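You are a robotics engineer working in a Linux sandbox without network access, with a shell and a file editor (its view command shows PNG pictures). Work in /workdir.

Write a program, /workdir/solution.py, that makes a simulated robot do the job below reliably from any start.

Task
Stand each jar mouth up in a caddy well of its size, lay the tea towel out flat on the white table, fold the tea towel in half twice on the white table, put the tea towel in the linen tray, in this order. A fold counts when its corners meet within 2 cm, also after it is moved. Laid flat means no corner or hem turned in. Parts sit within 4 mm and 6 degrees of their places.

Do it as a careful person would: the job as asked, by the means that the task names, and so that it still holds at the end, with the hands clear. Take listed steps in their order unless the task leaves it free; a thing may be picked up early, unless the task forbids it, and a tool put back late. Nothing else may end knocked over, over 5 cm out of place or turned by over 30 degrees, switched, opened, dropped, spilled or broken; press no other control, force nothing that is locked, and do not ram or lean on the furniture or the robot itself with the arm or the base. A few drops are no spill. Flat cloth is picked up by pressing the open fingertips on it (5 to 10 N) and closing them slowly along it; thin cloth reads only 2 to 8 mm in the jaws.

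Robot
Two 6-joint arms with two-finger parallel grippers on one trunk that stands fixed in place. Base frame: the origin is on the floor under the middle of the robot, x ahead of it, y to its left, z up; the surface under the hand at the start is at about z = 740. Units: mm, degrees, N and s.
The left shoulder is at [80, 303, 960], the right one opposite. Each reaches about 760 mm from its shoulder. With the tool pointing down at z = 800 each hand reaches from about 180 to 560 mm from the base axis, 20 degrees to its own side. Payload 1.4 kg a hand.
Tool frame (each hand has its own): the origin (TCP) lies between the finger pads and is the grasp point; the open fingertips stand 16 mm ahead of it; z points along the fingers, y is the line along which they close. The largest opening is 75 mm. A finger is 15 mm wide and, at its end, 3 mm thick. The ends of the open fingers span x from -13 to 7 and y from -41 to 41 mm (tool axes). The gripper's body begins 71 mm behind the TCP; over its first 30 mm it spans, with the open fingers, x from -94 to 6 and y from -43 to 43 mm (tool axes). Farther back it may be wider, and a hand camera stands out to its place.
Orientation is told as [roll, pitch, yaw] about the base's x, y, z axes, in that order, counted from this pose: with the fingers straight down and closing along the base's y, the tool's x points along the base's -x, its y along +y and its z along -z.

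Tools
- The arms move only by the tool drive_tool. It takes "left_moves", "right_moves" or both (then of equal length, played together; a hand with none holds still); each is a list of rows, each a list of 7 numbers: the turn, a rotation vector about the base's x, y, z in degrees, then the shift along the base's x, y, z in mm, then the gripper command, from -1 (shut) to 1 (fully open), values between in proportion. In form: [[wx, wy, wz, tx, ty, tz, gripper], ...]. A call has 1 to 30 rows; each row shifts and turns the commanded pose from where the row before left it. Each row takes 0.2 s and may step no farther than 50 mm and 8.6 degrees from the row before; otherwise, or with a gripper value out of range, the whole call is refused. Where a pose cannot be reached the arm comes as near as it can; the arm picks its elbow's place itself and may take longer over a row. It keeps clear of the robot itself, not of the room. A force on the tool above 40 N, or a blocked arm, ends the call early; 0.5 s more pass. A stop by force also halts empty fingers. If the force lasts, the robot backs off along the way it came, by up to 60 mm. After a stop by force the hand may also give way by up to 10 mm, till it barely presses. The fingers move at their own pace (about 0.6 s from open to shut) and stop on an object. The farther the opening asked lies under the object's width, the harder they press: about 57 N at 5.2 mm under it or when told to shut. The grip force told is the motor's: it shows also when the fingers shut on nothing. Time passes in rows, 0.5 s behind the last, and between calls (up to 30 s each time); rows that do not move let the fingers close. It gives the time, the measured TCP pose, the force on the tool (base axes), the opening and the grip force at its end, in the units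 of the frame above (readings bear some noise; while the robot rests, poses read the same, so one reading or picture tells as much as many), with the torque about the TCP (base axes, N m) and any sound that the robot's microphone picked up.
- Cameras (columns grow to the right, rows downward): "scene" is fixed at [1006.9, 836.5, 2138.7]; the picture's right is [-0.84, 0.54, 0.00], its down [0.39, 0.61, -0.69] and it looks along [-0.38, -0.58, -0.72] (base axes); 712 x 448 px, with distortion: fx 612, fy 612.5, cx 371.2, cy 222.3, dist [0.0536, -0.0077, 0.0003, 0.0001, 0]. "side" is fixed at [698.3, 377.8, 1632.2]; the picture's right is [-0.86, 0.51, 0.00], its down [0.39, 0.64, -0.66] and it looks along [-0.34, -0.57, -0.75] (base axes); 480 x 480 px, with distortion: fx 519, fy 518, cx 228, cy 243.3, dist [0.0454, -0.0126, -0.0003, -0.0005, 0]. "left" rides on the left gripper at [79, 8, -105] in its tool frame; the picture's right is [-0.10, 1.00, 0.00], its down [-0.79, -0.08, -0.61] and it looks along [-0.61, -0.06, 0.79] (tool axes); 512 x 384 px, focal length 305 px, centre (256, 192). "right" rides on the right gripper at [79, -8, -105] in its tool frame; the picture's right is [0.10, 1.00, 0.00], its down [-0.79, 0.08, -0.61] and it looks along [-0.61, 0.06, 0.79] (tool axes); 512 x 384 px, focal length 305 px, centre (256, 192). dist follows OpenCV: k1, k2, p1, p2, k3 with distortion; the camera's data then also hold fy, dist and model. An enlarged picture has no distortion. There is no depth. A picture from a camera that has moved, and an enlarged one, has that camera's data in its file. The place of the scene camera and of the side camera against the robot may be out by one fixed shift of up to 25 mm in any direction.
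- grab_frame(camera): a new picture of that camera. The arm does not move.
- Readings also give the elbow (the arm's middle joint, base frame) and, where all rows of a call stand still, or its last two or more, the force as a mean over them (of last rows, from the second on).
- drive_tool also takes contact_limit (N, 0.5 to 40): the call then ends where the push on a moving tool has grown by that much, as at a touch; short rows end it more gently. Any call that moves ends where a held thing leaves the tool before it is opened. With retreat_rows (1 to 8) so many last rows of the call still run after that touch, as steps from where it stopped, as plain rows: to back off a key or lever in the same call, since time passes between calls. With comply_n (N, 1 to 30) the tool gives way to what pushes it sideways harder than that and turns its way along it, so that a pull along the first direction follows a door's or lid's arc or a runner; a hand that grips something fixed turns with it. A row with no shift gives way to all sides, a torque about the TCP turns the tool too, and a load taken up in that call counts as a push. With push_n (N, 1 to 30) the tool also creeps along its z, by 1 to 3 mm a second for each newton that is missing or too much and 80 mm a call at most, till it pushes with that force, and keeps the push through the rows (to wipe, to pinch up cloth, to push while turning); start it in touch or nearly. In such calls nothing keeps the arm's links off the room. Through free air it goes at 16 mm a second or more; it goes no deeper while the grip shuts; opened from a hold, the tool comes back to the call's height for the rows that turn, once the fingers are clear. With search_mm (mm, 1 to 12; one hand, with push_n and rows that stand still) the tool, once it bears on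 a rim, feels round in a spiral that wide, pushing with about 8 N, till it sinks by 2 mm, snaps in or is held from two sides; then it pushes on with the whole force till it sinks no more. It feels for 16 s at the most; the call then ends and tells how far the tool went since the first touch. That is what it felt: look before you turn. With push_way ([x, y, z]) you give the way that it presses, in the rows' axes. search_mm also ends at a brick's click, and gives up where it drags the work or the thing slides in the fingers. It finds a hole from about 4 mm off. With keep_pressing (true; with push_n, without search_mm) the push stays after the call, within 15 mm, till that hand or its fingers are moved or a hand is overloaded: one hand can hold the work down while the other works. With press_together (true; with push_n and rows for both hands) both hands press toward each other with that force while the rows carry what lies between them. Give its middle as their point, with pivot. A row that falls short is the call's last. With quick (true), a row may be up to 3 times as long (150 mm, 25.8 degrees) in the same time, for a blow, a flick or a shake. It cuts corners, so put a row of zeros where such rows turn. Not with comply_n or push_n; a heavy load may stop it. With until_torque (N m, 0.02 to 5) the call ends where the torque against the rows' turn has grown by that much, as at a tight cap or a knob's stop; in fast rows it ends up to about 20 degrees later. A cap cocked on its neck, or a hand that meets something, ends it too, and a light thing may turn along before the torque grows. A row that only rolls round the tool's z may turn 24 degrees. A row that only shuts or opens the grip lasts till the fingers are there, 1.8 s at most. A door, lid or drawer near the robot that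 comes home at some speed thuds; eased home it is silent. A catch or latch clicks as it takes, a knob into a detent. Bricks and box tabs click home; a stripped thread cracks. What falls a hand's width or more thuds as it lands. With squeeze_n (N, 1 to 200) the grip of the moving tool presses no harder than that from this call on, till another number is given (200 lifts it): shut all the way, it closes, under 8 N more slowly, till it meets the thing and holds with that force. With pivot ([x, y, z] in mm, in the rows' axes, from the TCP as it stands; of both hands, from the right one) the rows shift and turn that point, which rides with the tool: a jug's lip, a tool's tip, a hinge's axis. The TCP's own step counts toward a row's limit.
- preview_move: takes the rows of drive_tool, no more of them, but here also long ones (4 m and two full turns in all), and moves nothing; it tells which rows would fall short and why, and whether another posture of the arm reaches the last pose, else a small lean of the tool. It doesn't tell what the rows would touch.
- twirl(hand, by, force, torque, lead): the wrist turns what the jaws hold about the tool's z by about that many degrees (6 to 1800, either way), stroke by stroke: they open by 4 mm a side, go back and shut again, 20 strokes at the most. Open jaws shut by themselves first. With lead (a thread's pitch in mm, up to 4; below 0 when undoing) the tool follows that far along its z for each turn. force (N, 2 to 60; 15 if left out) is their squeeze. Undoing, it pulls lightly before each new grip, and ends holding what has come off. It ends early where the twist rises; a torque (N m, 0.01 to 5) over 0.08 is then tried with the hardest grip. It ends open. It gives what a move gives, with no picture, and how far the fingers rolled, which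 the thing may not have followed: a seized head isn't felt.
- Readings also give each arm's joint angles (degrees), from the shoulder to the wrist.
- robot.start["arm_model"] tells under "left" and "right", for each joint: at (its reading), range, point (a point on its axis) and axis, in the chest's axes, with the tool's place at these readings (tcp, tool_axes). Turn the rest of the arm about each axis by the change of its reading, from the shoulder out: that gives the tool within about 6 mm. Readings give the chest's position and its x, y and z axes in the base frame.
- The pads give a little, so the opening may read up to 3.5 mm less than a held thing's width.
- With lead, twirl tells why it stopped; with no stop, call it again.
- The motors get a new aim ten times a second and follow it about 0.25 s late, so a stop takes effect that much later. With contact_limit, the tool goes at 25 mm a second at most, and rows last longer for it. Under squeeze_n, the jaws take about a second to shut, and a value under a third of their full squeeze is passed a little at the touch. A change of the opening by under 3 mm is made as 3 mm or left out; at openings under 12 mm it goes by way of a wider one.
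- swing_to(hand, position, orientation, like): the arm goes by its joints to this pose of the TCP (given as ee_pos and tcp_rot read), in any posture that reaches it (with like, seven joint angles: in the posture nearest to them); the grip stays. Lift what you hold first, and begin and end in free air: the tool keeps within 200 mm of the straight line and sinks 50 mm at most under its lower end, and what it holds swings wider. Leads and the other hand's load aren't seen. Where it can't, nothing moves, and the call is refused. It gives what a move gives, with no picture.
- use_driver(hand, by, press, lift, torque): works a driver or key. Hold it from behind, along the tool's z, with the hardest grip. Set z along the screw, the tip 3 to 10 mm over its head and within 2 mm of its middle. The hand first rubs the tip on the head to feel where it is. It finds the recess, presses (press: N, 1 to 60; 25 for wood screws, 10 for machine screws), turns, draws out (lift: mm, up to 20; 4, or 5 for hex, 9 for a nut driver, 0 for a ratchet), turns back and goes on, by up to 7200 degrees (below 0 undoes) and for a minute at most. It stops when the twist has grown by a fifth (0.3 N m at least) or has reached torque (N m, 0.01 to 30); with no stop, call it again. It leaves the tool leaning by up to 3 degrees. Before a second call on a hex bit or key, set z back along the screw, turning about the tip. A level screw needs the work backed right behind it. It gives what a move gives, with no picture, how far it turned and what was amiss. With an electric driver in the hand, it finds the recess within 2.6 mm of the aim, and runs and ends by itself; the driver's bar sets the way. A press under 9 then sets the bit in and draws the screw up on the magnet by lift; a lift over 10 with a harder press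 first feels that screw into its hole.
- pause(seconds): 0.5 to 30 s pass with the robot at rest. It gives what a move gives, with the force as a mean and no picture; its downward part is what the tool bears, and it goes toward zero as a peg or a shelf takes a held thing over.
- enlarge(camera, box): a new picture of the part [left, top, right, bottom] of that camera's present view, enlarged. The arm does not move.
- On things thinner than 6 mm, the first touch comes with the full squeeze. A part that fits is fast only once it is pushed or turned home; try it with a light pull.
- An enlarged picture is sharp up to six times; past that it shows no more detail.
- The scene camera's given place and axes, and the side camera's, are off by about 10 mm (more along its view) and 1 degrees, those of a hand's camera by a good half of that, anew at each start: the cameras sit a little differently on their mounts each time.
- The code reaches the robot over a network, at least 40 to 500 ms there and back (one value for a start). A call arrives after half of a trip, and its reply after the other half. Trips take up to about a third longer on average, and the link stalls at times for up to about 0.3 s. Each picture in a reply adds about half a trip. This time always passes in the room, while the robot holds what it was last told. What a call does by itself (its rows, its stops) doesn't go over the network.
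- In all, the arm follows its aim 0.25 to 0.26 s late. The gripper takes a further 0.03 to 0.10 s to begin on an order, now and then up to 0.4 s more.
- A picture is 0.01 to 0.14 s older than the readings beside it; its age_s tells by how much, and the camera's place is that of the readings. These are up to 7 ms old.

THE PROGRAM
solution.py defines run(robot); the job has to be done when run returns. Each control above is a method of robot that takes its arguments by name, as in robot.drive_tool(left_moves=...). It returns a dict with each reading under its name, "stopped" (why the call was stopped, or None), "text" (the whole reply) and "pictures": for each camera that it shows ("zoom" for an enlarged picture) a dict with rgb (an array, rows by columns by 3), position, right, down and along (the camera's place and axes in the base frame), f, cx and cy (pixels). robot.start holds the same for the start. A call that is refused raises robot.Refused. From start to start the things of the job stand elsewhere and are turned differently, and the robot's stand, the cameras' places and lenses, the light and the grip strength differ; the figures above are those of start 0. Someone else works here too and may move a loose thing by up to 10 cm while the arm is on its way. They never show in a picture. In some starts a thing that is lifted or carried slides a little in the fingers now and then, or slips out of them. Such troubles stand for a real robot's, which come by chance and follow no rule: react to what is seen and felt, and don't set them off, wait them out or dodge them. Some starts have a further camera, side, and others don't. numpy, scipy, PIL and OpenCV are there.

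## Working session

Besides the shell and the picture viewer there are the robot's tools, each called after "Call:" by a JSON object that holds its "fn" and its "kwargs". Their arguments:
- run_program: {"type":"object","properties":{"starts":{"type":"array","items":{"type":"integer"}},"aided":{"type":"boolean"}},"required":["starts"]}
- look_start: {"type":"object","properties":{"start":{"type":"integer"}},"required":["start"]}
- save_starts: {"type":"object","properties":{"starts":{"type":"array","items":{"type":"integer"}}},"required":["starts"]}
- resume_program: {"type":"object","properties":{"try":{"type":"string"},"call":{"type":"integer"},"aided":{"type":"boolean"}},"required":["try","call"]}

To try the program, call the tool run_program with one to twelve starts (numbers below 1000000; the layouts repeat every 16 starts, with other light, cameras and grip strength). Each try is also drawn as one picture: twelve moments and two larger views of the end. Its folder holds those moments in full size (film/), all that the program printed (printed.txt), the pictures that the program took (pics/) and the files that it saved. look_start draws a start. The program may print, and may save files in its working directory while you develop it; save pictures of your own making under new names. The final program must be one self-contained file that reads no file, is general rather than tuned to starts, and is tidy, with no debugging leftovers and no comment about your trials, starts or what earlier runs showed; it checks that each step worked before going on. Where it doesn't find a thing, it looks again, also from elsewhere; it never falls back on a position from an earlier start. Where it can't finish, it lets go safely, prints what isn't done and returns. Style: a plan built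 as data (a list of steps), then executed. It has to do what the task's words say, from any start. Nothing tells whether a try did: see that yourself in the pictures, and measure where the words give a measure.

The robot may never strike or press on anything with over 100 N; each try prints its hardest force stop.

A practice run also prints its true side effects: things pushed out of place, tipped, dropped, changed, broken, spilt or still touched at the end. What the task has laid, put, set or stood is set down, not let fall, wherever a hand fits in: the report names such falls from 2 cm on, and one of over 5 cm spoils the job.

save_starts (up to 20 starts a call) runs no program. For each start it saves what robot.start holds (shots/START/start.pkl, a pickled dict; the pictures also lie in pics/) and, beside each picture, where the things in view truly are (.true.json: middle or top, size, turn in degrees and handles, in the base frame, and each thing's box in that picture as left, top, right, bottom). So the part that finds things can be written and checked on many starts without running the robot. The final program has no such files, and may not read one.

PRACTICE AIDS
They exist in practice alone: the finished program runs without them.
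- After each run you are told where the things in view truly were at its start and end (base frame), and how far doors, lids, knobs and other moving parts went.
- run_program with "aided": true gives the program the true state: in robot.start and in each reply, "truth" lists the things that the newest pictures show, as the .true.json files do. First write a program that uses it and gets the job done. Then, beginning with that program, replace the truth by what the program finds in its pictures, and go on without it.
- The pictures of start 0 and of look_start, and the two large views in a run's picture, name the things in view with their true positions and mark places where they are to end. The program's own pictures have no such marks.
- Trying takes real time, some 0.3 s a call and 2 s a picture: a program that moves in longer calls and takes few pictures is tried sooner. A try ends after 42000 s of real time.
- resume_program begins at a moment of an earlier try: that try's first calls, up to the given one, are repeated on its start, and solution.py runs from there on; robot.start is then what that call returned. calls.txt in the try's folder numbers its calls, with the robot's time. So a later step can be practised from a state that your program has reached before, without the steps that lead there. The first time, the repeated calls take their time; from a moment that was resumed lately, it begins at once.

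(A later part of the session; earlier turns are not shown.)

```bash
cd /workdir; cat > /tmp/e.py <<'EOF'
import sys; sys.path.insert(0,'/workdir/dev')
from ed import *
sub('70_towel_see.py',
("""        self.patch = replace(patch.shifted(tips.min(axis=0)), spot=(28, 28), half=26)
""","""        self.patch = replace(patch.shifted(tips.min(axis=0)), spot=(28, 28), half=26)
        self.notch = norm(self.patch.own(self.points)).min()
"""))
sub('72_towel_haul.py',
("NUDGE = Pinch(opening=37, lead=0, strictness=40, within=2.5, drop=0, force=12, firmness=30)",
 "NUDGE = Pinch(opening=44, lead=0, strictness=40, within=2.5, drop=0, force=12, firmness=30, parting=20)"),
("""        self.approach(towel)
        self.press(self.arms, NUDGE.force)
        with suppress(Slip):
            self.rig.send({arm: [arm.aim] * 3 for arm in self.arms}, NUDGE.opening - np.linspace(0, 16, 4)[1:])
""","""        (arm,) = self.arms
        self.approach(towel)
        self.press([arm], NUDGE.force)
        with suppress(Slip):
            self.rig.send({arm: [arm.aim] * 4}, np.linspace(arm.opening, NUDGE.parting, 5)[1:])
"""),
('''    """The hand lies on its side, runs its lower finger over the table under the second crease and draws the towel by that."""
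''','''    """The hand lies on its side, runs its lower finger over the table under the second crease and draws the towel by that.

    It goes on forward as it shuts, or the upper finger would rake the top layer towards the crease.
    """
'''),
("""        self.rig.follow({arm: self.paths[arm][SUBSTEPS:2 * SUBSTEPS + 1]}, speed=0.12, press=SCOOP.force, rest=2, sliding=True)
        self.clamp(arm, arm.joints, 0.45)
""","""        self.rig.follow({arm: self.paths[arm][SUBSTEPS:2 * SUBSTEPS + 1]}, speed=0.12, press=SCOOP.force, rest=2, sliding=True)
        self.clamp(arm, arm.shift_tip(arm.joints, -SCOOP.depth * heading(self.pulls[arm].outward[0])), 0.45)
"""),
("SCOOP = Pinch(opening=40, lead=0, strictness=12, within=5, drop=16, force=2,","SCOOP = Pinch(opening=40, lead=0, strictness=12, within=5, drop=16, depth=26, force=2,"))
sub('74_towel_steps.py',
("{70: 0, 25: 4}","{70: 0, 30: 10}"),
("cost += 2 * working_cost(room, station.arms, [ends,","cost += working_cost(room, station.arms, [ends,"),
("TRUE_CORNER, ALIGNED = 7.5, 11.0","TRUE_CORNER, ALIGNED, STAIR = 7.5, 9.5, 16.0"),
('''    """Ways to halve the flat towel: lifted by its middle line and pulled taut, it hangs and lies down folded."""''',
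 '''    """Ways to halve the flat towel: lifted by its middle line and pulled taut, it hangs and lies down folded.

    The upper half is left short by a stair, so that the lower corners show and it can be nudged onto them.
    """'''),
("lays(station, ends + 18 * inwards, [across]","lays(station, ends + 18 * inwards + STAIR / 2 * across, [across]"),
("""    top, pin = ledge.top, min(ledge.width - 5, 26)
    spot = top.corner + [NUDGE.opening / 2 + 1.5 - pin, ledge.place] @ top.hems - layers * LAYER / 2 * UP
    pull = partial(Pull, kind=replace(NUDGE, cant=1.5 * DEG * layers), track""",
"""    top, pin, opening = ledge.top, min(ledge.width - 5, 26), min(NUDGE.parting + 1.3 * ledge.width, NUDGE.opening)
    spot = top.corner + [opening / 2 + 1.5 - pin, ledge.place] @ top.hems - layers * LAYER / 2 * UP
    pull = partial(Pull, kind=replace(NUDGE, opening=opening, cant=layers * LAYER / 2 / opening), track"""),
("""    start, end = edge - 35 * front, at_height(tray.middle, TRAY_FLOOR) + (oblong.half[0] - 12) * way""",
 """    start, end = edge - 44 * front, at_height(tray.middle, TRAY_FLOOR) + (oblong.half[0] - 22) * way"""),
("""    track[0] += 40 * front
""","""    track[:2] += np.outer([49, SCOOP.depth], front)
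"""),
("(radius + 5 * np.sign(","(radius + (5 + 4 * len(oblong.creases)) * np.sign("))
between('74_towel_steps.py','def hooking_pulls','def doublings','''def hooking_pulls(hook, helper):
    """The pulls that bring a hook to the start of its own, under the edge that the helper lifts beside it."""
    along, inward = hook.mark.hems
    axes, middle = np.array([along, inward, UP]), (hook.track[0] - hook.mark.corner) @ along
    plough = [*[(-25, -80, 30)] * 2, (-25, -72, 3), (-25, 10, 3), (-15, 6, 2), (0, 0, 0), (0, 0, 0)]
    peel = [(0, 52, 0), (0, 48, 12), *[(2, 30, 50)] * 3, (0, 30, 42), (-3, 36, DOUBLE_EDGE_PINCH.drop)]
    beside, outward = at_height(hook.mark.corner, TABLE_Z) + (middle - 75) * along, np.full(len(peel), bearing(-inward))
    return [Pull(hook.arm, HOOK, hook.track[0] + plough @ axes, outward, 0 * UP, flips=hook.flips),
            Pull(helper, DOUBLE_EDGE_PINCH, beside + peel @ axes, outward, 12 * UP, replace(hook.mark, spot=(middle - 75, 26)))]


''')
sub('72_towel_haul.py',("DOUBLE_CORNER_PINCH","DOUBLE_EDGE_PINCH"),
('"""The second hand lifts a corner of the towel, so','"""The second hand lifts the open side of the towel, so'))
sub('74_towel_steps.py',
("spots = [(-70, 0), (55, 0), (55, 100), (-45, 140), (-110, 70), (-200, 80), (-200, -40), (-290, 80), (-290, -40)]",
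 "spots = [(-70, 0), (55, 0), (55, 100), (-45, 80), (-110, 30), (-200, 50), (-200, -40), (-290, 50), (-290, -40)]"),
("edge, crease, beside, corner, entry, *hand","edge, crease, beside, peel, entry, *hand"),
("far_cost(helper, corner, inward, 510)","far_cost(helper, peel, inward, 510)"),("for point in (crease, corner))","for point in (crease, peel))"))
EOF
python3 /tmp/e.py; grep -n "DOUBLE_" src/*; cat dev/ed.py; cat dev/t91.py; python3 dev/t91.py 076 092 2>&1 | tail -50
```

```text
src/72_towel_haul.py:36:DOUBLE_EDGE_PINCH = Pinch(opening=64, lead=32, strictness=6, within=3, drop=20, force=6, bulk=1, cant=3.2 * DEG, firmness=5)
src/74_towel_steps.py:230:    peel = [(0, 52, 0), (0, 48, 12), *[(2, 30, 50)] * 3, (0, 30, 42), (-3, 36, DOUBLE_EDGE_PINCH.drop)]
src/74_towel_steps.py:233:            Pull(helper, DOUBLE_EDGE_PINCH, beside + peel @ axes, outward, 12 * UP, replace(hook.mark, spot=(middle - 75, 26)))]
def sub(p,*pairs):
    p='/workdir/src/'+p.removeprefix('src/') if not p.startswith('/') else p; s=open(p).read()
    for a,b in pairs:
        assert s.count(a)==1,(p,a,s.count(a)); s=s.replace(a,b)
    open(p,'w').write(s)
def between(p,start,end,new):
    """replace from `start` up to (not including) `end` (None: to the end)"""
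    p='/workdir/src/'+p.removeprefix('src/') if not p.startswith('/') else p; s=open(p).read()
    assert s.count(start)==1,(p,start,s.count(start)); i=s.index(start); j=s.index(end,i+1) if end else len(s)
    open(p,'w').write(s[:i]+new+s[j:])
# fold 2 in towel axes: corners (far bottom, far top, near bottom, near top) at each stage
import re,glob,sys,numpy as np
def corners(l):
    m=re.findall(r'\[\[-?\d+, -?\d+, -?\d+\](?:, \[-?\d+, -?\d+, -?\d+\]){3}\]',l)
    return np.array(eval(m[0]),float) if m else None
for run in sys.argv[1:]:
  for d in sorted(glob.glob(f'/workdir/runs/{run}_*')):
    last=None; on=False
    for l in open(d+'/out.txt'):
        c=corners(l)
        if 'HAUL Doubling' in l and last is not None:
            on=True; order=np.argsort(-last[:,0]); far=sorted(order[:2],key=lambda k:last[k,2]); near=[3-far[0],3-far[1]]
            if set(near)!=set(order[2:]): near=sorted(order[2:],key=lambda k:last[k,2])
            near=[k for k in ({0:3,1:2,2:1,3:0}[far[0]],{0:3,1:2,2:1,3:0}[far[1]])]
            a=last[far].mean(0)-last[near].mean(0); a[2]=0; a/=np.linalg.norm(a)
            P=np.array([[float(x) for x in re.findall(r'-?\d+',s)] for s in re.split(r' [lr] ',l.split('turn')[1])[1:]])
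            i=np.array([-a[1],a[0],0]); i*=np.sign(i[:2]@(P[1,:2]-P[0,:2])); o=last.mean(0)*[1,1,0]; ids=list(far)+near; R=np.array([a,i,[0,0,1]])
            print(d.split('/')[-1],l.split('] ',1)[1].strip()[5:90],'ids',[int(k) for k in ids]); show=lambda n,c:print('   %-6s'%n,' '.join('%4d %3d %2d |'%tuple(p) for p in ((c-o)@R.T)[ids].round())); show('start',last); n=0
        elif on and c is not None:
            name=l.split('] ',1)[1].split()[0]
            if name=='carry': continue
            if name=='done' and n:
                w=(P[:,2:].mean(0)-c[:,:2].mean(0)); line=P[1,2:]-P[0,2:]; line/=np.linalg.norm(line); f=np.array([-line[1],line[0]]); f*=np.sign(f@w); Q=np.array([[*-f,0],[*line,0],[0,0,1]])
                print('   final ',' '.join('%4d %3d %2d |'%tuple(p) for p in ((c-c.mean(0)*[1,1,0])@Q.T)[ids].round()),'(outward, inward)',re.search(r'\]\] (\[[\d, ]+\])',l)[1]); on=False
            else: show(name,c); n+=name=='done'
        if 'haul TROUBLE' in l and on: print('   ',l.strip()[:90]); on=False
        if c is not None and ' done ' in l: last=c
   done    130 -18 12 |  141  -2 13 | -151 -17  6 | -144   0 20 |
    [518 1124s r2049 c101] haul TROUBLE the fingers do not catch the towel
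076_start38 Doubling HOOK c17.4 gap45 turn11 l [477 -22]>[571  81] r [ 442 -129]>[553 -62] ids [3, 2, 0, 1]
   start   136  -8 12 |  147   8 13 | -145  -8  6 | -138   8 20 |
   pinch   139  -2 11 |  147  14 13 | -150  34 16 | -146  35 32 |
   done    126  -6 12 |  135   9 13 | -138 -28  1 | -129 -23 13 |
   pinch   125  10 15 |  131  25 16 | -136 -28  1 | -133 -20 10 |
   final    -7 -10  3 |  -10  -5  1 |   20   3  1 |   -4  12  9 | (outward, inward) [27, 6, 30, 21, 31, 24]
076_start40 Doubling HOOK c17.3 gap42 turn11 l [467 -25]>[570  69] r [ 432 -131]>[552 -63] ids [2, 3, 1, 0]
   start   144  -5  1 |  133   5 19 | -109  36  1 | -168 -36  7 |
   pinch   144  -5  1 |  112  -8 19 | -106  33  1 | -159  -2 26 |
   done    150  -1  1 |  104  -9 16 |  -94  44  1 | -183 -10 10 |
   pinch   147  21  1 |  106   8 15 |  -92  49  1 | -186   3 12 |
   final   -24  42  1 |  -33 -102  4 |   23 112 19 |   34 -53 13 | (outward, inward) [166, 145, 83, 86, 113, 222]
076_start47 Doubling HOOK c21.4 gap43 turn9 l [440 -79]>[569  75] r [ 402 -204]>[551 -66] ids [0, 1, 3, 2]
   start   155 -18  1 |  145  18  4 | -150 -15  1 | -150  15 11 |
    [404 1039s r1617 c123] haul TROUBLE a move fell short: right hand out of reach, approached
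076_start47 Doubling HOOK c21.6 gap45 turn9 l [440 -79]>[569  75] r [ 404 -204]>[551 -67] ids [0, 1, 3, 2]
   start   155 -18  1 |  145  18  4 | -150 -15  1 | -150  15 11 |
   pinch   142 -27  1 |  138  14  3 | -158  17  7 | -149  20 24 |
   done    134 -27  1 |  133  14  3 | -138 -12  1 | -151  11 23 |
   pinch   137 -19  1 |  127  28  3 | -142 -10  1 | -140  28 34 |
   final   -17 -44  5 |   -5  27  2 |    2 -21  2 |   20  38 16 | (outward, inward) [72, 65, 29, 31, 91, 49]
076_start47 Doubling HOOK c19.6 gap43 turn11 l [460 -57]>[570  69] r [ 424 -161]>[552 -61] ids [2, 3, 1, 0]
   start   151   9  8 |  147  -9 18 | -147   1 22 | -151  -1 14 |
   pinch   152  11  7 |  148  -9 18 | -144  21 40 | -151  18 26 |
   done    148   9  6 |  137 -10 22 | -148  -9 30 | -151 -28  5 |
   pinch   143  37  6 |  140  13 20 | -152   1 25 | -151 -28  3 |
   final    18   1  2 |   13   6  1 |  -10  13 35 |  -21 -20 26 | (outward, inward) [36, 6, 50, 44, 51, 41]
092_start69 Doubling HOOK c19.4 gap31 turn-5 r [480 -56]>[573 -79] l [454  56]>[555  51] ids [3, 2, 0, 1]
   start   147   2 11 |  151  -2 16 | -150   0  1 | -148   0  3 |
   pinch   140  -3 11 |  144  -5 16 | -145  26  9 | -130  10 26 |
   clamp   141  -4 10 |  144  -7 15 | -158  -8 11 | -111  21 52 |
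   done    141  -4 10 |  144  -7 15 | -159  -7 12 | -135  53 21 |
   pinch   141   8 11 |  139  11 16 | -161  -6  5 | -154 -11  1 |
   final   -44  27  3 |  -48 -70  1 |  106  83  5 |  -14 -40  1 | (outward, inward) [173, 97, 161, 46, 218, 73]
092_start69 Doubling HOOK c21.9 gap51 turn6 l [466 -65]>[537  36] r [ 438 -183]>[ 519 -102] ids [2, 3, 1, 0]
   start   156 -10  1 |  137  10  1 | -134 -10 18 | -159  10  1 |
   pinch   155 -13  1 |  136   8  1 | -144  18 21 | -156  14 21 |
   clamp   143 -15  1 |  130   4  1 | -136  12 55 | -148   9 53 |
   done    143 -15  1 |  130   4  1 | -120 -23  2 | -148 -16  1 |
   pinch   142   6  6 |  128  13  1 | -135 -16  3 | -160  -4  1 |
   final    -7 -12  1 |  -11   1 15 |   -5   8 27 |   23   3 24 | (outward, inward) [28, 19, 35, 33, 40, 16]
092_start70 Doubling HOOK c18.9 gap47 turn8 r [504 -11]>[566 -75] l [504  97]>[548  49] ids [0, 1, 3, 2]
   start   138  -1  1 |  144   1  2 | -134  20  1 | -148 -20 20 |
   pinch   142   1  1 |  149   3  1 | -120  15  6 | -144  14 23 |
   clamp   143   3  1 |  130  -4  1 | -132   6 34 | -143  11 60 |
   done    143   3  1 |  130  -4  1 | -135 -16  1 | -150 -34 16 |
   pinch   151  29  1 |  140  25  2 | -135  -8  1 | -152 -24 10 |
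   final    17 -10  5 |   -5 -14  2 |   -9  23  4 |   -2   1 16 | (outward, inward) [22, 26, 42, 20, 24, 37]
```

```bash
cd /workdir; ls runs | tail -45 | tr '\n' ' '; for d in runs/078_* runs/089_*; do echo $d; cut -c1-220 $d/out.txt | grep -v SAVED | head -40; done
```

```text
076_start38 076_start39 076_start40 076_start43 076_start45 076_start47 077_start34 078_start34 079_start34 080_start34 081_start34 082_start34 083_start34 084_start34 085_start34 086_start34 087_start34 088_start34 089_start34 090_start34 091_start49 091_start50 091_start51 091_start52 091_start53 091_start54 091_start55 091_start56 091_start57 091_start58 091_start59 091_start60 092_start65 092_start66 092_start67 092_start68 092_start69 092_start70 092_start71 092_start72 092_start73 092_start75 092_start77 092_start79 093_start73 runs/078_start34
[3 670s r2 c1] NUDGE [465.  97.] gap 40 by 16 cant 4 force 12
[10 690s r25 c1]  down [-0.8  0.1 -4.5] cant 2.9 [[477, 132, 11], [442, 118, 1], [456, 133, 5], [467, 130, 1]]
[12 692s r39 c1]  shut [-2.1  1.2 -4.5] [('l', 20.4, 0)] [[469, 133, 17], [444, 117, 2], [457, 133, 5], [466, 130, 1]]
[14 694s r46 c1]  up [[465, 135, 7], [438, 121, 2], [453, 134, 1], [463, 132, 1]] [30, 10, 7, 19, 13, 27]
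[16 694s r47 c1]    STACK [[0.0, 0.0], [1.0, -10.0], [16.0, -22.0], [-3.0, 1.0]] [10, 30, 7, 19, 27, 13]
[16 694s r47 c1] NUDGE [454.  98.] gap 40 by 16 cant 1 force 12
[22 704s r64 c1]  down [-3.1  0.3 -4.5] cant -0.5 [[467, 136, 8], [438, 121, 3], [453, 134, 4], [464, 132, 1]]
[24 706s r75 c1]  shut [ 5.7 -1.8 -4.8] [('l', 19.2, 3)] [[468, 136, 8], [441, 119, 4], [454, 134, 3], [465, 133, 1]]
[26 708s r82 c1]  up [[469, 137, 7], [439, 122, 2], [454, 134, 1], [465, 133, 1]] [33, 11, 8, 19, 16, 28]
[28 708s r83 c1]    STACK [[0.0, 0.0], [2.0, -11.0], [16.0, -23.0], [-5.0, 3.0]] [11, 33, 8, 19, 28, 16]
[28 708s r83 c2] NUDGE [458. 100.] gap 40 by 16 cant 7 force 12
[34 719s r101 c2]  down [-0.5 -0.8 -4. ] cant 6.0 [[473, 136, 12], [440, 120, 0], [456, 134, 2], [466, 132, 1]]
[36 721s r111 c2]  shut [-2.2 -0.2 -4.8] [('l', 20.4, 0)] [[463, 138, 12], [445, 121, 1], [458, 134, 3], [467, 132, 1]]
[38 724s r117 c2]  up [[461, 139, 8], [441, 121, 4], [456, 134, 1], [466, 132, 1]] [27, 10, 11, 19, 10, 27]
[40 724s r118 c2]    STACK [[0.0, 0.0], [1.0, -10.0], [16.0, -22.0], [-5.0, -7.0]] [10, 27, 11, 19, 27, 10]
[40 724s r118 c2] NUDGE [450. 102.] gap 40 by 16 cant 4 force 3
[46 734s r138 c2]  down [ 0.1  2.1 -3.2] cant 3.3 [[464, 138, 10], [442, 121, 4], [457, 134, 3], [467, 132, 1]]
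[48 740s r158 c2]  shut [ 4.7  1.4 -3.2] [('l', 20.4, 0)] [[461, 139, 10], [447, 120, 2], [458, 135, 3], [468, 133, 1]]
[50 742s r164 c2]  up [[461, 139, 8], [444, 119, 4], [456, 135, 1], [466, 133, 1]] [26, 10, 10, 19, 9, 26]
[52 742s r165 c2]    STACK [[0.0, 0.0], [1.0, -10.0], [18.0, -18.0], [-5.0, -6.0]] [10, 26, 10, 19, 26, 9]
[52 742s r165 c2] END maxrss 122
runs/089_start34
[2 670s r1 c1] VARIANT 1
[9 677s r8 c2] see_towel ('t009', 'area 0.24 seen 1.00 rag 16', 'sides', array([144., 169., 180., 201.]), 'true', [39, 12, 14, 20, 23, 28], array([11.,  3.,  2.,  1.]), 'err', array([39., 20., 18., 31.]), 0.27)
[12 687s r14 c2] ledges 28@36 -0@12 at [446. 136.] top [31. -4.] true c3[23, 1] c2[10, 1] c1[0, 18] c0[30, -5]
[12 687s r15 c2] HAUL Nudge NUDGE c0.3 gap999 turn0 l [461 100]>[461 100]
[17 696s r22 c3] sight ('left', array([2., 2.]), 'true corners', [[-1.0, -0.0], [-8.0, 6.0]])
[23 708s r62 c4] done [[467, 137, 8], [441, 118, 1], [454, 133, 1], [465, 132, 1]] [33, 11, 9, 20, 15, 28]  ('local', [[13, -2, 5], [-17, 3, -2], [-1, 3, -2], [5, -4, -2]])
[29 717s r71 c5] see_towel ('t029', 'area 0.24 seen 1.00 rag 18', 'sides', array([154., 151., 176., 206.]), 'true', [33, 11, 9, 20, 15, 28], array([8., 1., 1., 1.]), 'err', array([19., 27., 12., 19.]), 0.27)
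[32 726s r78 c5] ledges 20@40 -0@12 at [453. 139.] top [13. -2.] true c1[-6, 23] c2[3, 6] c3[14, 3] c0[14, -2]
[32 726s r78 c5] HAUL Nudge NUDGE c0.3 gap999 turn0 l [456  97]>[456  97]
[36 729s r84 c6] sight ('left', array([ 3., -0.]), 'true corners', [[1.0, -1.0], [1.0, 5.0]])
[42 742s r125 c6] done [[460, 138, 7], [441, 119, 3], [457, 133, 1], [467, 132, 1]] [26, 10, 11, 21, 8, 29]  ('local', [[9, 2, 4], [-15, 2, 0], [1, 1, -2], [6, -5, -2]])
[48 750s r132 c8] see_towel ('t048', 'area 0.23 seen 1.00 rag 21', 'sides', array([157., 156., 153., 208.]), 'true', [26, 10, 11, 21, 8, 29], array([7., 3., 1., 1.]), 'err', array([ 9., 35., 15., 11.]), 0.27)
[54 769s r146 c8] ledges 13@40 -0@12 at [460. 138.] top [ 3. -3.] true c3[9, 3] c2[-1, 6] c1[-11, 23] c0[0, 0]
[54 769s r147 c8] HAUL Nudge NUDGE c0.3 gap999 turn0 l [459  99]>[459  99]
[59 781s r159 c9] sight ('left', array([1.8, 2.8]), 'true corners', [[-2.0, 3.0], [6.0, 6.0]])
[63 790s r183 c9] done [[457, 140, 4], [440, 119, 3], [457, 133, 1], [468, 132, 1]] [26, 11, 14, 21, 8, 31]  ('local', [[7, 4, 2], [-15, 2, 1], [1, 0, -1], [7, -7, -1]])
[69 797s r191 c10] see_towel ('t069', 'area 0.23 seen 1.00 rag 12', 'sides', array([159., 145., 163., 210.]), 'true', [26, 11, 14, 21, 8, 31], array([4., 3., 1., 1.]), 'err', array([ 5., 30., 12., 17.]), 0.26)
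[72 804s r195 c11] ledges 9@36 -0@12 at [455. 137.] top [ 1. -1.] true c3[15, 1] c2[4, 4] c1[-8, 21] c0[2, -3]
[72 804s r195 c11] align TROUBLE the corners of the folded tea towel do not meet
[76 812s r204 c12] better_places [(3, array([373., -74.]), -80), (3, array([352.,  26.]), -80)]
[76 812s r205 c13] HAUL Slide WIDE_TOUCH c2.4 gap999 turn-92 l [505  20]>[351  26]
[85 842s r287 c14] done [[475, 91, 6], [454, 105, 2], [469, 91, 1], [469, 80, 1]] [26, 11, 13, 21, 8, 29]  ('local', [[6, -5, 4], [0, 15, 0], [0, -2, -2], [-6, -8, -2]])
[95 855s r302 c16] see_towel ('t095', 'area 0.22 seen 1.00 rag 19', 'sides', array([181., 153., 186., 142.]), 'true', [26, 11, 13, 21, 8, 29], array([6., 2., 1., 1.]), 'err', array([ 8., 20.,  2., 10.]), 0.26)
[95 855s r303 c17] HAUL Haul TOWING c1.2 gap999 turn9 r [357 -10]>[ 388 -405]
[114 890s r424 c18] pinch ([[-1, 25, 16]], [('r', 3.6, 53)], [[471, 59, 8], [454, 92, 3], [468, 78, 1], [467, 67, 1]], [37, 11, 11, 20, 20, 28])
[115 894s r457 c18] carry ([[-2, 0, 2]], [('r', 3.6, 54)], [[503, -317, 7], [470, -275, 8], [483, -279, 6], [484, -281, 5]], [53, 2, 40, 14, 42, 16])
[118 900s r483 c18] done [[503, -315, 8], [470, -274, 8], [484, -278, 6], [484, -280, 5]] [52, 2, 39, 15, 41, 16]  ('local', [[28, 17, 1], [-13, -15, 1], [-9, -1, -1], [-7, -1, -2]])
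[129 916s r500 c20] see_towel ('t129', 'area 0.23 seen 1.00 rag 19', 'sides', array([186., 151., 209., 130.]), 'true', [52, 2, 39, 15, 41, 16], array([8., 8., 6., 5.]), 'err', array([24., 42., 27., 26.]), 0.28)
[136 938s r520 c20] ledges 33@40 -0@12 at [ 503. -280.] top [35. -4.] true c3[2, 19] c2[0, 19] c1[-2, 33] c0[35, -4]
[136 938s r520 c20] HAUL Nudge NUDGE c0.8 gap999 turn0 r [ 464 -302]>[ 464 -302]
[141 948s r530 c21] sight ('right', array([ 2.8, -5.9]), 'true corners', [[-0.0, 0.0], [-31.0, 24.0]])
[147 960s r591 c21] done [[505, -307, 8], [469, -277, 8], [483, -281, 6], [484, -283, 5]] [46, 2, 31, 15, 33, 16]  ('local', [[0, -23, 1], [-3, 15, 1], [2, 5, -1], [1, 3, -2]])
[154 972s r603 c23] see_towel ('t154', 'area 0.23 seen 1.00 rag 19', 'sides', array([191., 147., 208., 135.]), 'true', [46, 2, 31, 15, 33, 16], array([8., 8., 6., 5.]), 'err', array([12., 45., 31., 29.]), 0.28)
[158 983s r612 c23] ledges 20@32 -0@12 at [ 507. -289.] top [20. -1.] true c3[-2, 23] c2[-4, 24] c1[-5, 39] c0[18, -1]
[158 983s r612 c23] HAUL Nudge NUDGE c1.8 gap999 turn0 r [ 472 -307]>[ 472 -307]
[162 988s r619 c24] sight ('right', array([ 2., -2.]), 'true corners', [[-2.0, 0.0], [-22.0, 25.0]])
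[169 1000s r682 c24] send TROUBLE something slipped from the fingers
[170 1002s r693 c24] done [[504, -300, 9], [468, -277, 9], [481, -281, 6], [482, -282, 5]] [42, 2, 28, 14, 29, 15]  ('local', [[4, -20, 2], [-4, 14, 2], [0, 4, -1], [0, 3, -2]])
[176 1011s r702 c25] see_towel ('t176', 'area 0.22 seen 1.00 rag 14', 'sides', array([150., 178., 139., 203.]), 'true', [42, 2, 28, 14, 29, 15], array([9., 9., 6., 5.]), 'err', array([ 5., 38., 24., 23.]), 0.28)
[179 1019s r708 c25] ledges 14@36 -0@12 at [ 500. -286.] top [15. -2.] true c3[-2, 18] c2[-3, 19] c1[-6, 33] c0[14, -4]
```

```bash
cd /workdir; tail -22 runs/092_start73/out.txt | cut -c1-260; tail -22 runs/092_start77/out.txt | cut -c1-260;  python3 dev/pick.py 7 092 73:183,207,233 77:294,318,355,375
```

```text
[227 474s r816 c31] done [[444, -15, 5], [258, -75, 2], [420, 19, 3], [318, 186, 1]] [196, 196, 237, 187, 41, 268]  
[233 481s r825 c32] SAVED t233 after call 233
[233 481s r825 c32] see_towel ('t233', 'area 0.30 seen 1.00 rag 70', 'sides', array([218., 101., 195., 355.]), 'true', [196, 196, 237, 187, 41, 268], array([5., 2., 3., 1.]), 'err', array([51., 80., 44., 30.]), 0.34)
[233 481s r831 c38] HAUL Haul TOP_LAYER c5.2 gap42 turn19 l [363  81]>[324 255] r [280 -70]>[ 249 -170]
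[246 522s r956 c39] pinch ([[5, -8, 8], [5, 12, 17]], [('l', 3.8, 18), ('r', 2.4, 17)], [[443, -19, 3], [267, -64, 1], [422, 13, 3], [329, 177, 2]], [182, 189, 226, 174, 37, 249])
[249 536s r1040 c39] resync TROUBLE swing_to was refused: it found no way there; nothing moved
[249 536s r1040 c39] send TROUBLE swing_to was refused: it found no way there; nothing moved
[249 536s r1040 c39] carry TROUBLE swing_to was refused: it found no way there; nothing moved
[249 536s r1040 c39] haul TROUBLE swing_to was refused: it found no way there; nothing moved
[251 539s r1056 c39] resync TROUBLE swing_to was refused: it found no way there; nothing moved
[251 539s r1056 c39] send TROUBLE swing_to was refused: it found no way there; nothing moved
[251 539s r1056 c39] STEP FAILED swing_to was refused: it found no way there; nothing moved
[253 542s r1071 c39] resync TROUBLE swing_to was refused: it found no way there; nothing moved
[253 542s r1071 c39] send TROUBLE swing_to was refused: it found no way there; nothing moved
[253 542s r1071 c39] STEP lay the tea towel out flat
[266 569s r1214 c40] resync 
[267 570s r1219 c40] resync 
[267 570s r1219 c40] send right hand out of reach, approached as far as the arm can
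[267 570s r1219 c40] see_towel TROUBLE a move fell short: right hand out of reach, approached as far as the arm can
[267 570s r1219 c40] STEP FAILED a move fell short: right hand out of reach, approached as far as the arm can
Not done: lay the tea towel out flat; fold the tea towel in half; fold the tea towel in half again; put the tea towel in the linen tray (a move fell short: right hand out of reach, approached as far as the arm can).
[270 579s r1234 c40] END maxrss 327
[329 638s r912 c66] pinch ([[-2, 5, 8], [4, 1, 10]], [('r', 2.9, 24), ('l', 2.2, 21)], [[444, -227, 1], [534, -488, 18], [433, -311, 6], [473, -105, 1]], [277, 210, 125, 204, 85, 388])
[334 654s r993 c66] carry ([[-3, 9, -1], [5, -8, 3]], [('r', 2.5, 22), ('l', 2.2, 20)], [[438, -196, 3], [762, -181, 26], [533, -246, 1], [472, 38, 4]], [325, 291, 237, 239, 107, 364])
[336 659s r1025 c66] done [[443, -212, 4], [753, -237, 20], [551, -266, 2], [459, 13, 1]] [311, 294, 225, 205, 121, 386]  
[355 698s r1107 c70] SAVED t355 after call 355
[355 698s r1107 c70] see_towel ('t355', 'area 0.23 seen 0.76 rag 120', 'sides', array([378., 203., 378., 203.]), 'true', [334, 292, 225, 237, 115, 390], array([ 4., -1.,  2.,  1.]), 'err', array([128.,  14., 140.,  38.]), 0.39)
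[355 698s r1125 c84] HAUL Haul TOP_LAYER c1.8 gap999 turn-58 r [481 -84]>[ 363 -122]
[365 741s r1224 c86] pinch ([[-1, 3, 9]], [('r', 1.8, 56)], [[435, -204, 3], [761, -196, -15], [522, -256, 1], [452, 3, 1]], [327, 268, 208, 247, 101, 368])
[367 753s r1272 c86] carry ([[-3, -2, 1]], [('r', 1.8, 56)], [[363, -179, 1], [444, -431, 1], [455, -426, 2], [413, -142, 1]], [265, 287, 62, 13, 264, 291])
[369 757s r1280 c86] done [[363, -181, 1], [444, -431, 1], [455, -426, 2], [413, -143, 1]] [263, 286, 62, 13, 262, 290]  
[375 765s r1289 c88] SAVED t375 after call 375
[375 765s r1289 c88] see_towel ('t375', 'area 0.28 seen 1.00 rag 28', 'sides', array([332., 111., 282., 120.]), 'true', [263, 286, 62, 13, 262, 290], array([1., 1., 2., 1.]), 'err', array([71.,  8., 11., 13.]), 0.33)
[375 765s r1296 c94] HAUL Haul TOP_LAYER c5.9 gap86 turn5 r [ 512 -383]>[ 746 -243] l [ 358 -163]>[467  88]
[388 807s r1413 c95] pinch ([[-5, -2, 5], [5, -8, 7]], [('r', 2.5, 24), ('l', 2.2, 15)], [[364, -196, 1], [453, -436, 2], [453, -402, 3], [411, -147, 1]], [256, 259, 68, 34, 225, 292])
[393 823s r1505 c95] carry ([[-5, 4, 2], [9, 0, 7]], [('r', 2.5, 24), ('l', 2.2, 15)], [[503, -11, 1], [660, -193, 1], [692, -239, 1], [533, -9, 1]], [240, 280, 30, 56, 296, 224])
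[395 828s r1540 c95] done [[504, -10, 1], [665, -189, 1], [701, -232, 1], [534, -8, 3]] [241, 279, 30, 55, 296, 224]  
[417 880s r1585 c99] see_towel TROUBLE the tea towel is not in sight
[417 880s r1585 c99] STEP FAILED the tea towel is not in sight
[421 894s r1595 c99] STEP lay the tea towel out flat
[443 946s r1640 c103] see_towel TROUBLE the tea towel is not in sight
[443 946s r1640 c103] STEP FAILED the tea towel is not in sight
Not done: lay the tea towel out flat; fold the tea towel in half; fold the tea towel in half again; put the tea towel in the linen tray (the tea towel is not in sight).
[445 957s r1648 c103] END maxrss 336
```

View /workdir/view/a.png

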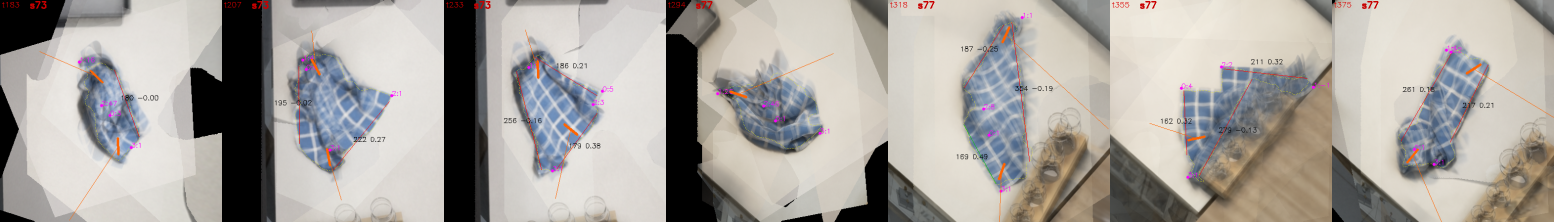

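```bash
cd /workdir; cat > /tmp/q.py <<'EOF'
import pickle,numpy as np
f=open('/workdir/runs/092_start73/log.pk','rb'); n=0
while True:
    try: name,k,r=pickle.load(f)
    except EOFError: break
    if 246<=n<=251 or 264<=n<=267: print(n,name,{a:(len(b) if a.endswith('moves') else b) for a,b in k.items()},r.get('stopped'),[x for x in r if 'reach' in x],r.get('left_ee_pos'),r.get('right_ee_pos'),r.get('left_joint angles'),r.get('right_joint angles'),r.get('left_ft_force'),r.get('right_ft_force')); print('    ',[l[:300] for l in r['text'].split('\n') if 'reach' in l or 'stop' in l.lower()])
    n+=1
EOF
python3 /tmp/q.py; cat > /tmp/q2.py <<'EOF'
import sys; sys.path.insert(0,'/workdir/dev')
import sol,pickle,numpy as np,cv2
from sol import *
ims=[]
for p in sys.argv[1:]:
    st,_=pickle.load(open(p,'rb')); R=st.room
    g=Grid(np.array([450,0,TABLE_Z]),640,4); P=at_height(g.points,TABLE_Z); o=R.open_table(P)
    im=np.zeros(o.shape+(3,),np.uint8); im[R.table.outside(P)<0]=90; im[o>0]=230; im[(R.tray.outside(P)<0)]=(200,150,100); im[R.caddy.outside(P)<0]=(60,120,180)
    for a in st.arms:
        for r in (190,625): cv2.circle(im,tuple(g.to_cells(a.base).astype(int).tolist()),r//4,(0,0,255),1)
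    for x in range(0,1000,200): cv2.putText(im,str(x),tuple(g.to_cells(np.array([x,0,0.])).astype(int).tolist()),0,.3,(0,150,0),1)
    ims.append(im)
cv2.imwrite('/workdir/view/a.png',np.hstack(ims))
EOF
python3 build.py x_full.py; python3 /tmp/q2.py runs/092_start77/step1.pk runs/092_start73/step1.pk runs/092_start75/step1.pk runs/092_start69/step1.pk runs/076_start32/step1.pk
```

```text
246 drive_tool {'left_moves': 5, 'right_moves': 5} None [] [366.4, 85.0, 763.3] [292.8, -50.8, 772.0] [33.4, 31.1, 0.0, 119.1, 9.5, 82.3, -15.1] [32.4, 44.7, 0.0, 99.5, 46.1, 71.2, 49.7] [-1.0, -0.8, -1.8] [0.5, 2.5, -1.7]
     []
247 drive_tool {'left_moves': 25, 'right_moves': 25} None [] [649.7, 69.3, 1070.4] [620.1, -87.0, 1074.3] [21.7, 41.9, 0.0, 47.1, 29.0, 86.7, -17.9] [19.8, 40.9, 0.0, 42.1, 43.3, 92.7, 24.3] [-3.3, 1.1, -1.7] [-2.5, -0.2, -0.9]
     []
248 drive_tool {'left_moves': 7, 'right_moves': 7} None [] [647.8, 77.8, 1055.9] [613.3, -95.8, 1066.1] [19.9, 41.4, 0.0, 49.8, 28.9, 82.3, -18.3] [18.5, 38.7, 0.0, 46.8, 42.0, 88.9, 19.9] [4.6, -5.1, 1.4] [6.1, 5.4, 2.7]
     []
249 drive_tool {'left_moves': 30, 'right_moves': 30} None ['right hand out of reach, approached as far as the arm can'] [318.7, 122.6, 787.2] [318.1, -28.2, 793.8] [33.0, 26.5, 0.0, 118.2, 28.4, 87.8, 2.3] [40.0, 56.9, 0.0, 69.0, 69.8, 81.2, 23.6] [0.0, 0.2, 0.6] [-0.3, 0.4, 0.6]
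     ['right hand out of reach, approached as far as the arm can: row 28 (row 28: the arm would meet the other arm; short by 11.0 mm and 3.0 degrees)']
250 drive_tool {'left_moves': 2} None [] [316.0, 126.5, 786.1] [317.9, -28.1, 793.7] [33.1, 26.7, 0.0, 118.3, 29.1, 88.8, 2.7] [40.0, 56.9, 0.0, 69.0, 69.8, 81.2, 23.6] [0.2, 1.4, 1.5] [-0.5, -0.3, 0.1]
     []
251 drive_tool {'left_moves': 9} None ['left hand out of reach, approached as far as the arm can'] [314.2, 128.1, 786.4] [317.8, -28.1, 793.7] [33.0, 26.7, 0.0, 118.3, 29.7, 88.8, 2.7] [40.0, 56.9, 0.0, 69.0, 69.9, 81.2, 23.6] [1.1, -0.4, -0.1] [-0.8, -0.9, 0.3]
     ['left hand out of reach, approached as far as the arm can: row 1 (row 1: the arm would meet the other arm; short by 12.0 mm and 1.0 degrees)']
264 drive_tool {'left_moves': 30} None [] [147.6, 431.6, 1036.2] [489.3, -35.9, 1159.5] [-58.0, -33.5, 0.0, 115.1, 76.2, 88.1, -1.2] [34.0, 36.2, 0.0, 22.2, 86.1, 82.7, -104.1] [0.9, 0.5, 1.7] [0.1, 1.1, -0.1]
     []
265 drive_tool {'right_moves': 30} None ['right hand out of reach, approached as far as the arm can'] [147.6, 431.5, 1036.2] [489.3, -35.8, 1159.5] [-58.0, -33.5, 0.0, 115.1, 76.2, 88.1, -1.2] [34.0, 36.2, 0.0, 22.2, 86.1, 82.7, -104.1] [1.0, -0.1, 1.5] [1.1, 0.3, 0.8]
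     ['right hand out of reach, approached as far as the arm can: row 1 (row 1: joint 4 at its end (1 is at the shoulder); short by 21.0 mm and 3.0 degrees)']
266 swing_to {'hand': 'left', 'position': [147.6, 431.50000000000006, 1036.1999999999998], 'orientation': [-1.400000000000002, -22.199999999999992, 56.699999999999996], 'like': [-58.0, -33.5, 0.0, 115.1, 76.2, 88.1, -1.2]} None [] [147.5, 431.5, 1036.1] [489.3, -35.8, 1159.5] [-58.0, -33.5, 0.0, 115.1, 76.2, 88.2, -1.2] [34.0, 36.2, 0.0, 22.2, 86.1, 82.7, -104.1] [0.4, 0.0, -0.2] [0.6, 0.1, 0.9]
     []
267 swing_to {'hand': 'right', 'position': [489.29999999999995, -35.80000000000001, 1159.5], 'orientation': [-36.099999999999994, 2.3000000000000096, 139.7], 'like': [34.0, 36.2, 0.0, 22.2, 86.1, 82.7, -104.1]} None [] [147.5, 431.5, 1036.1] [489.3, -35.8, 1158.3] [-58.0, -33.5, 0.0, 115.1, 76.2, 88.2, -1.2] [34.0, 36.2, 0.0, 22.4, 86.1, 82.6, -104.0] [-0.2, 0.9, 0.8] [0.1, 0.2, 0.0]
     []
3554 lines
```

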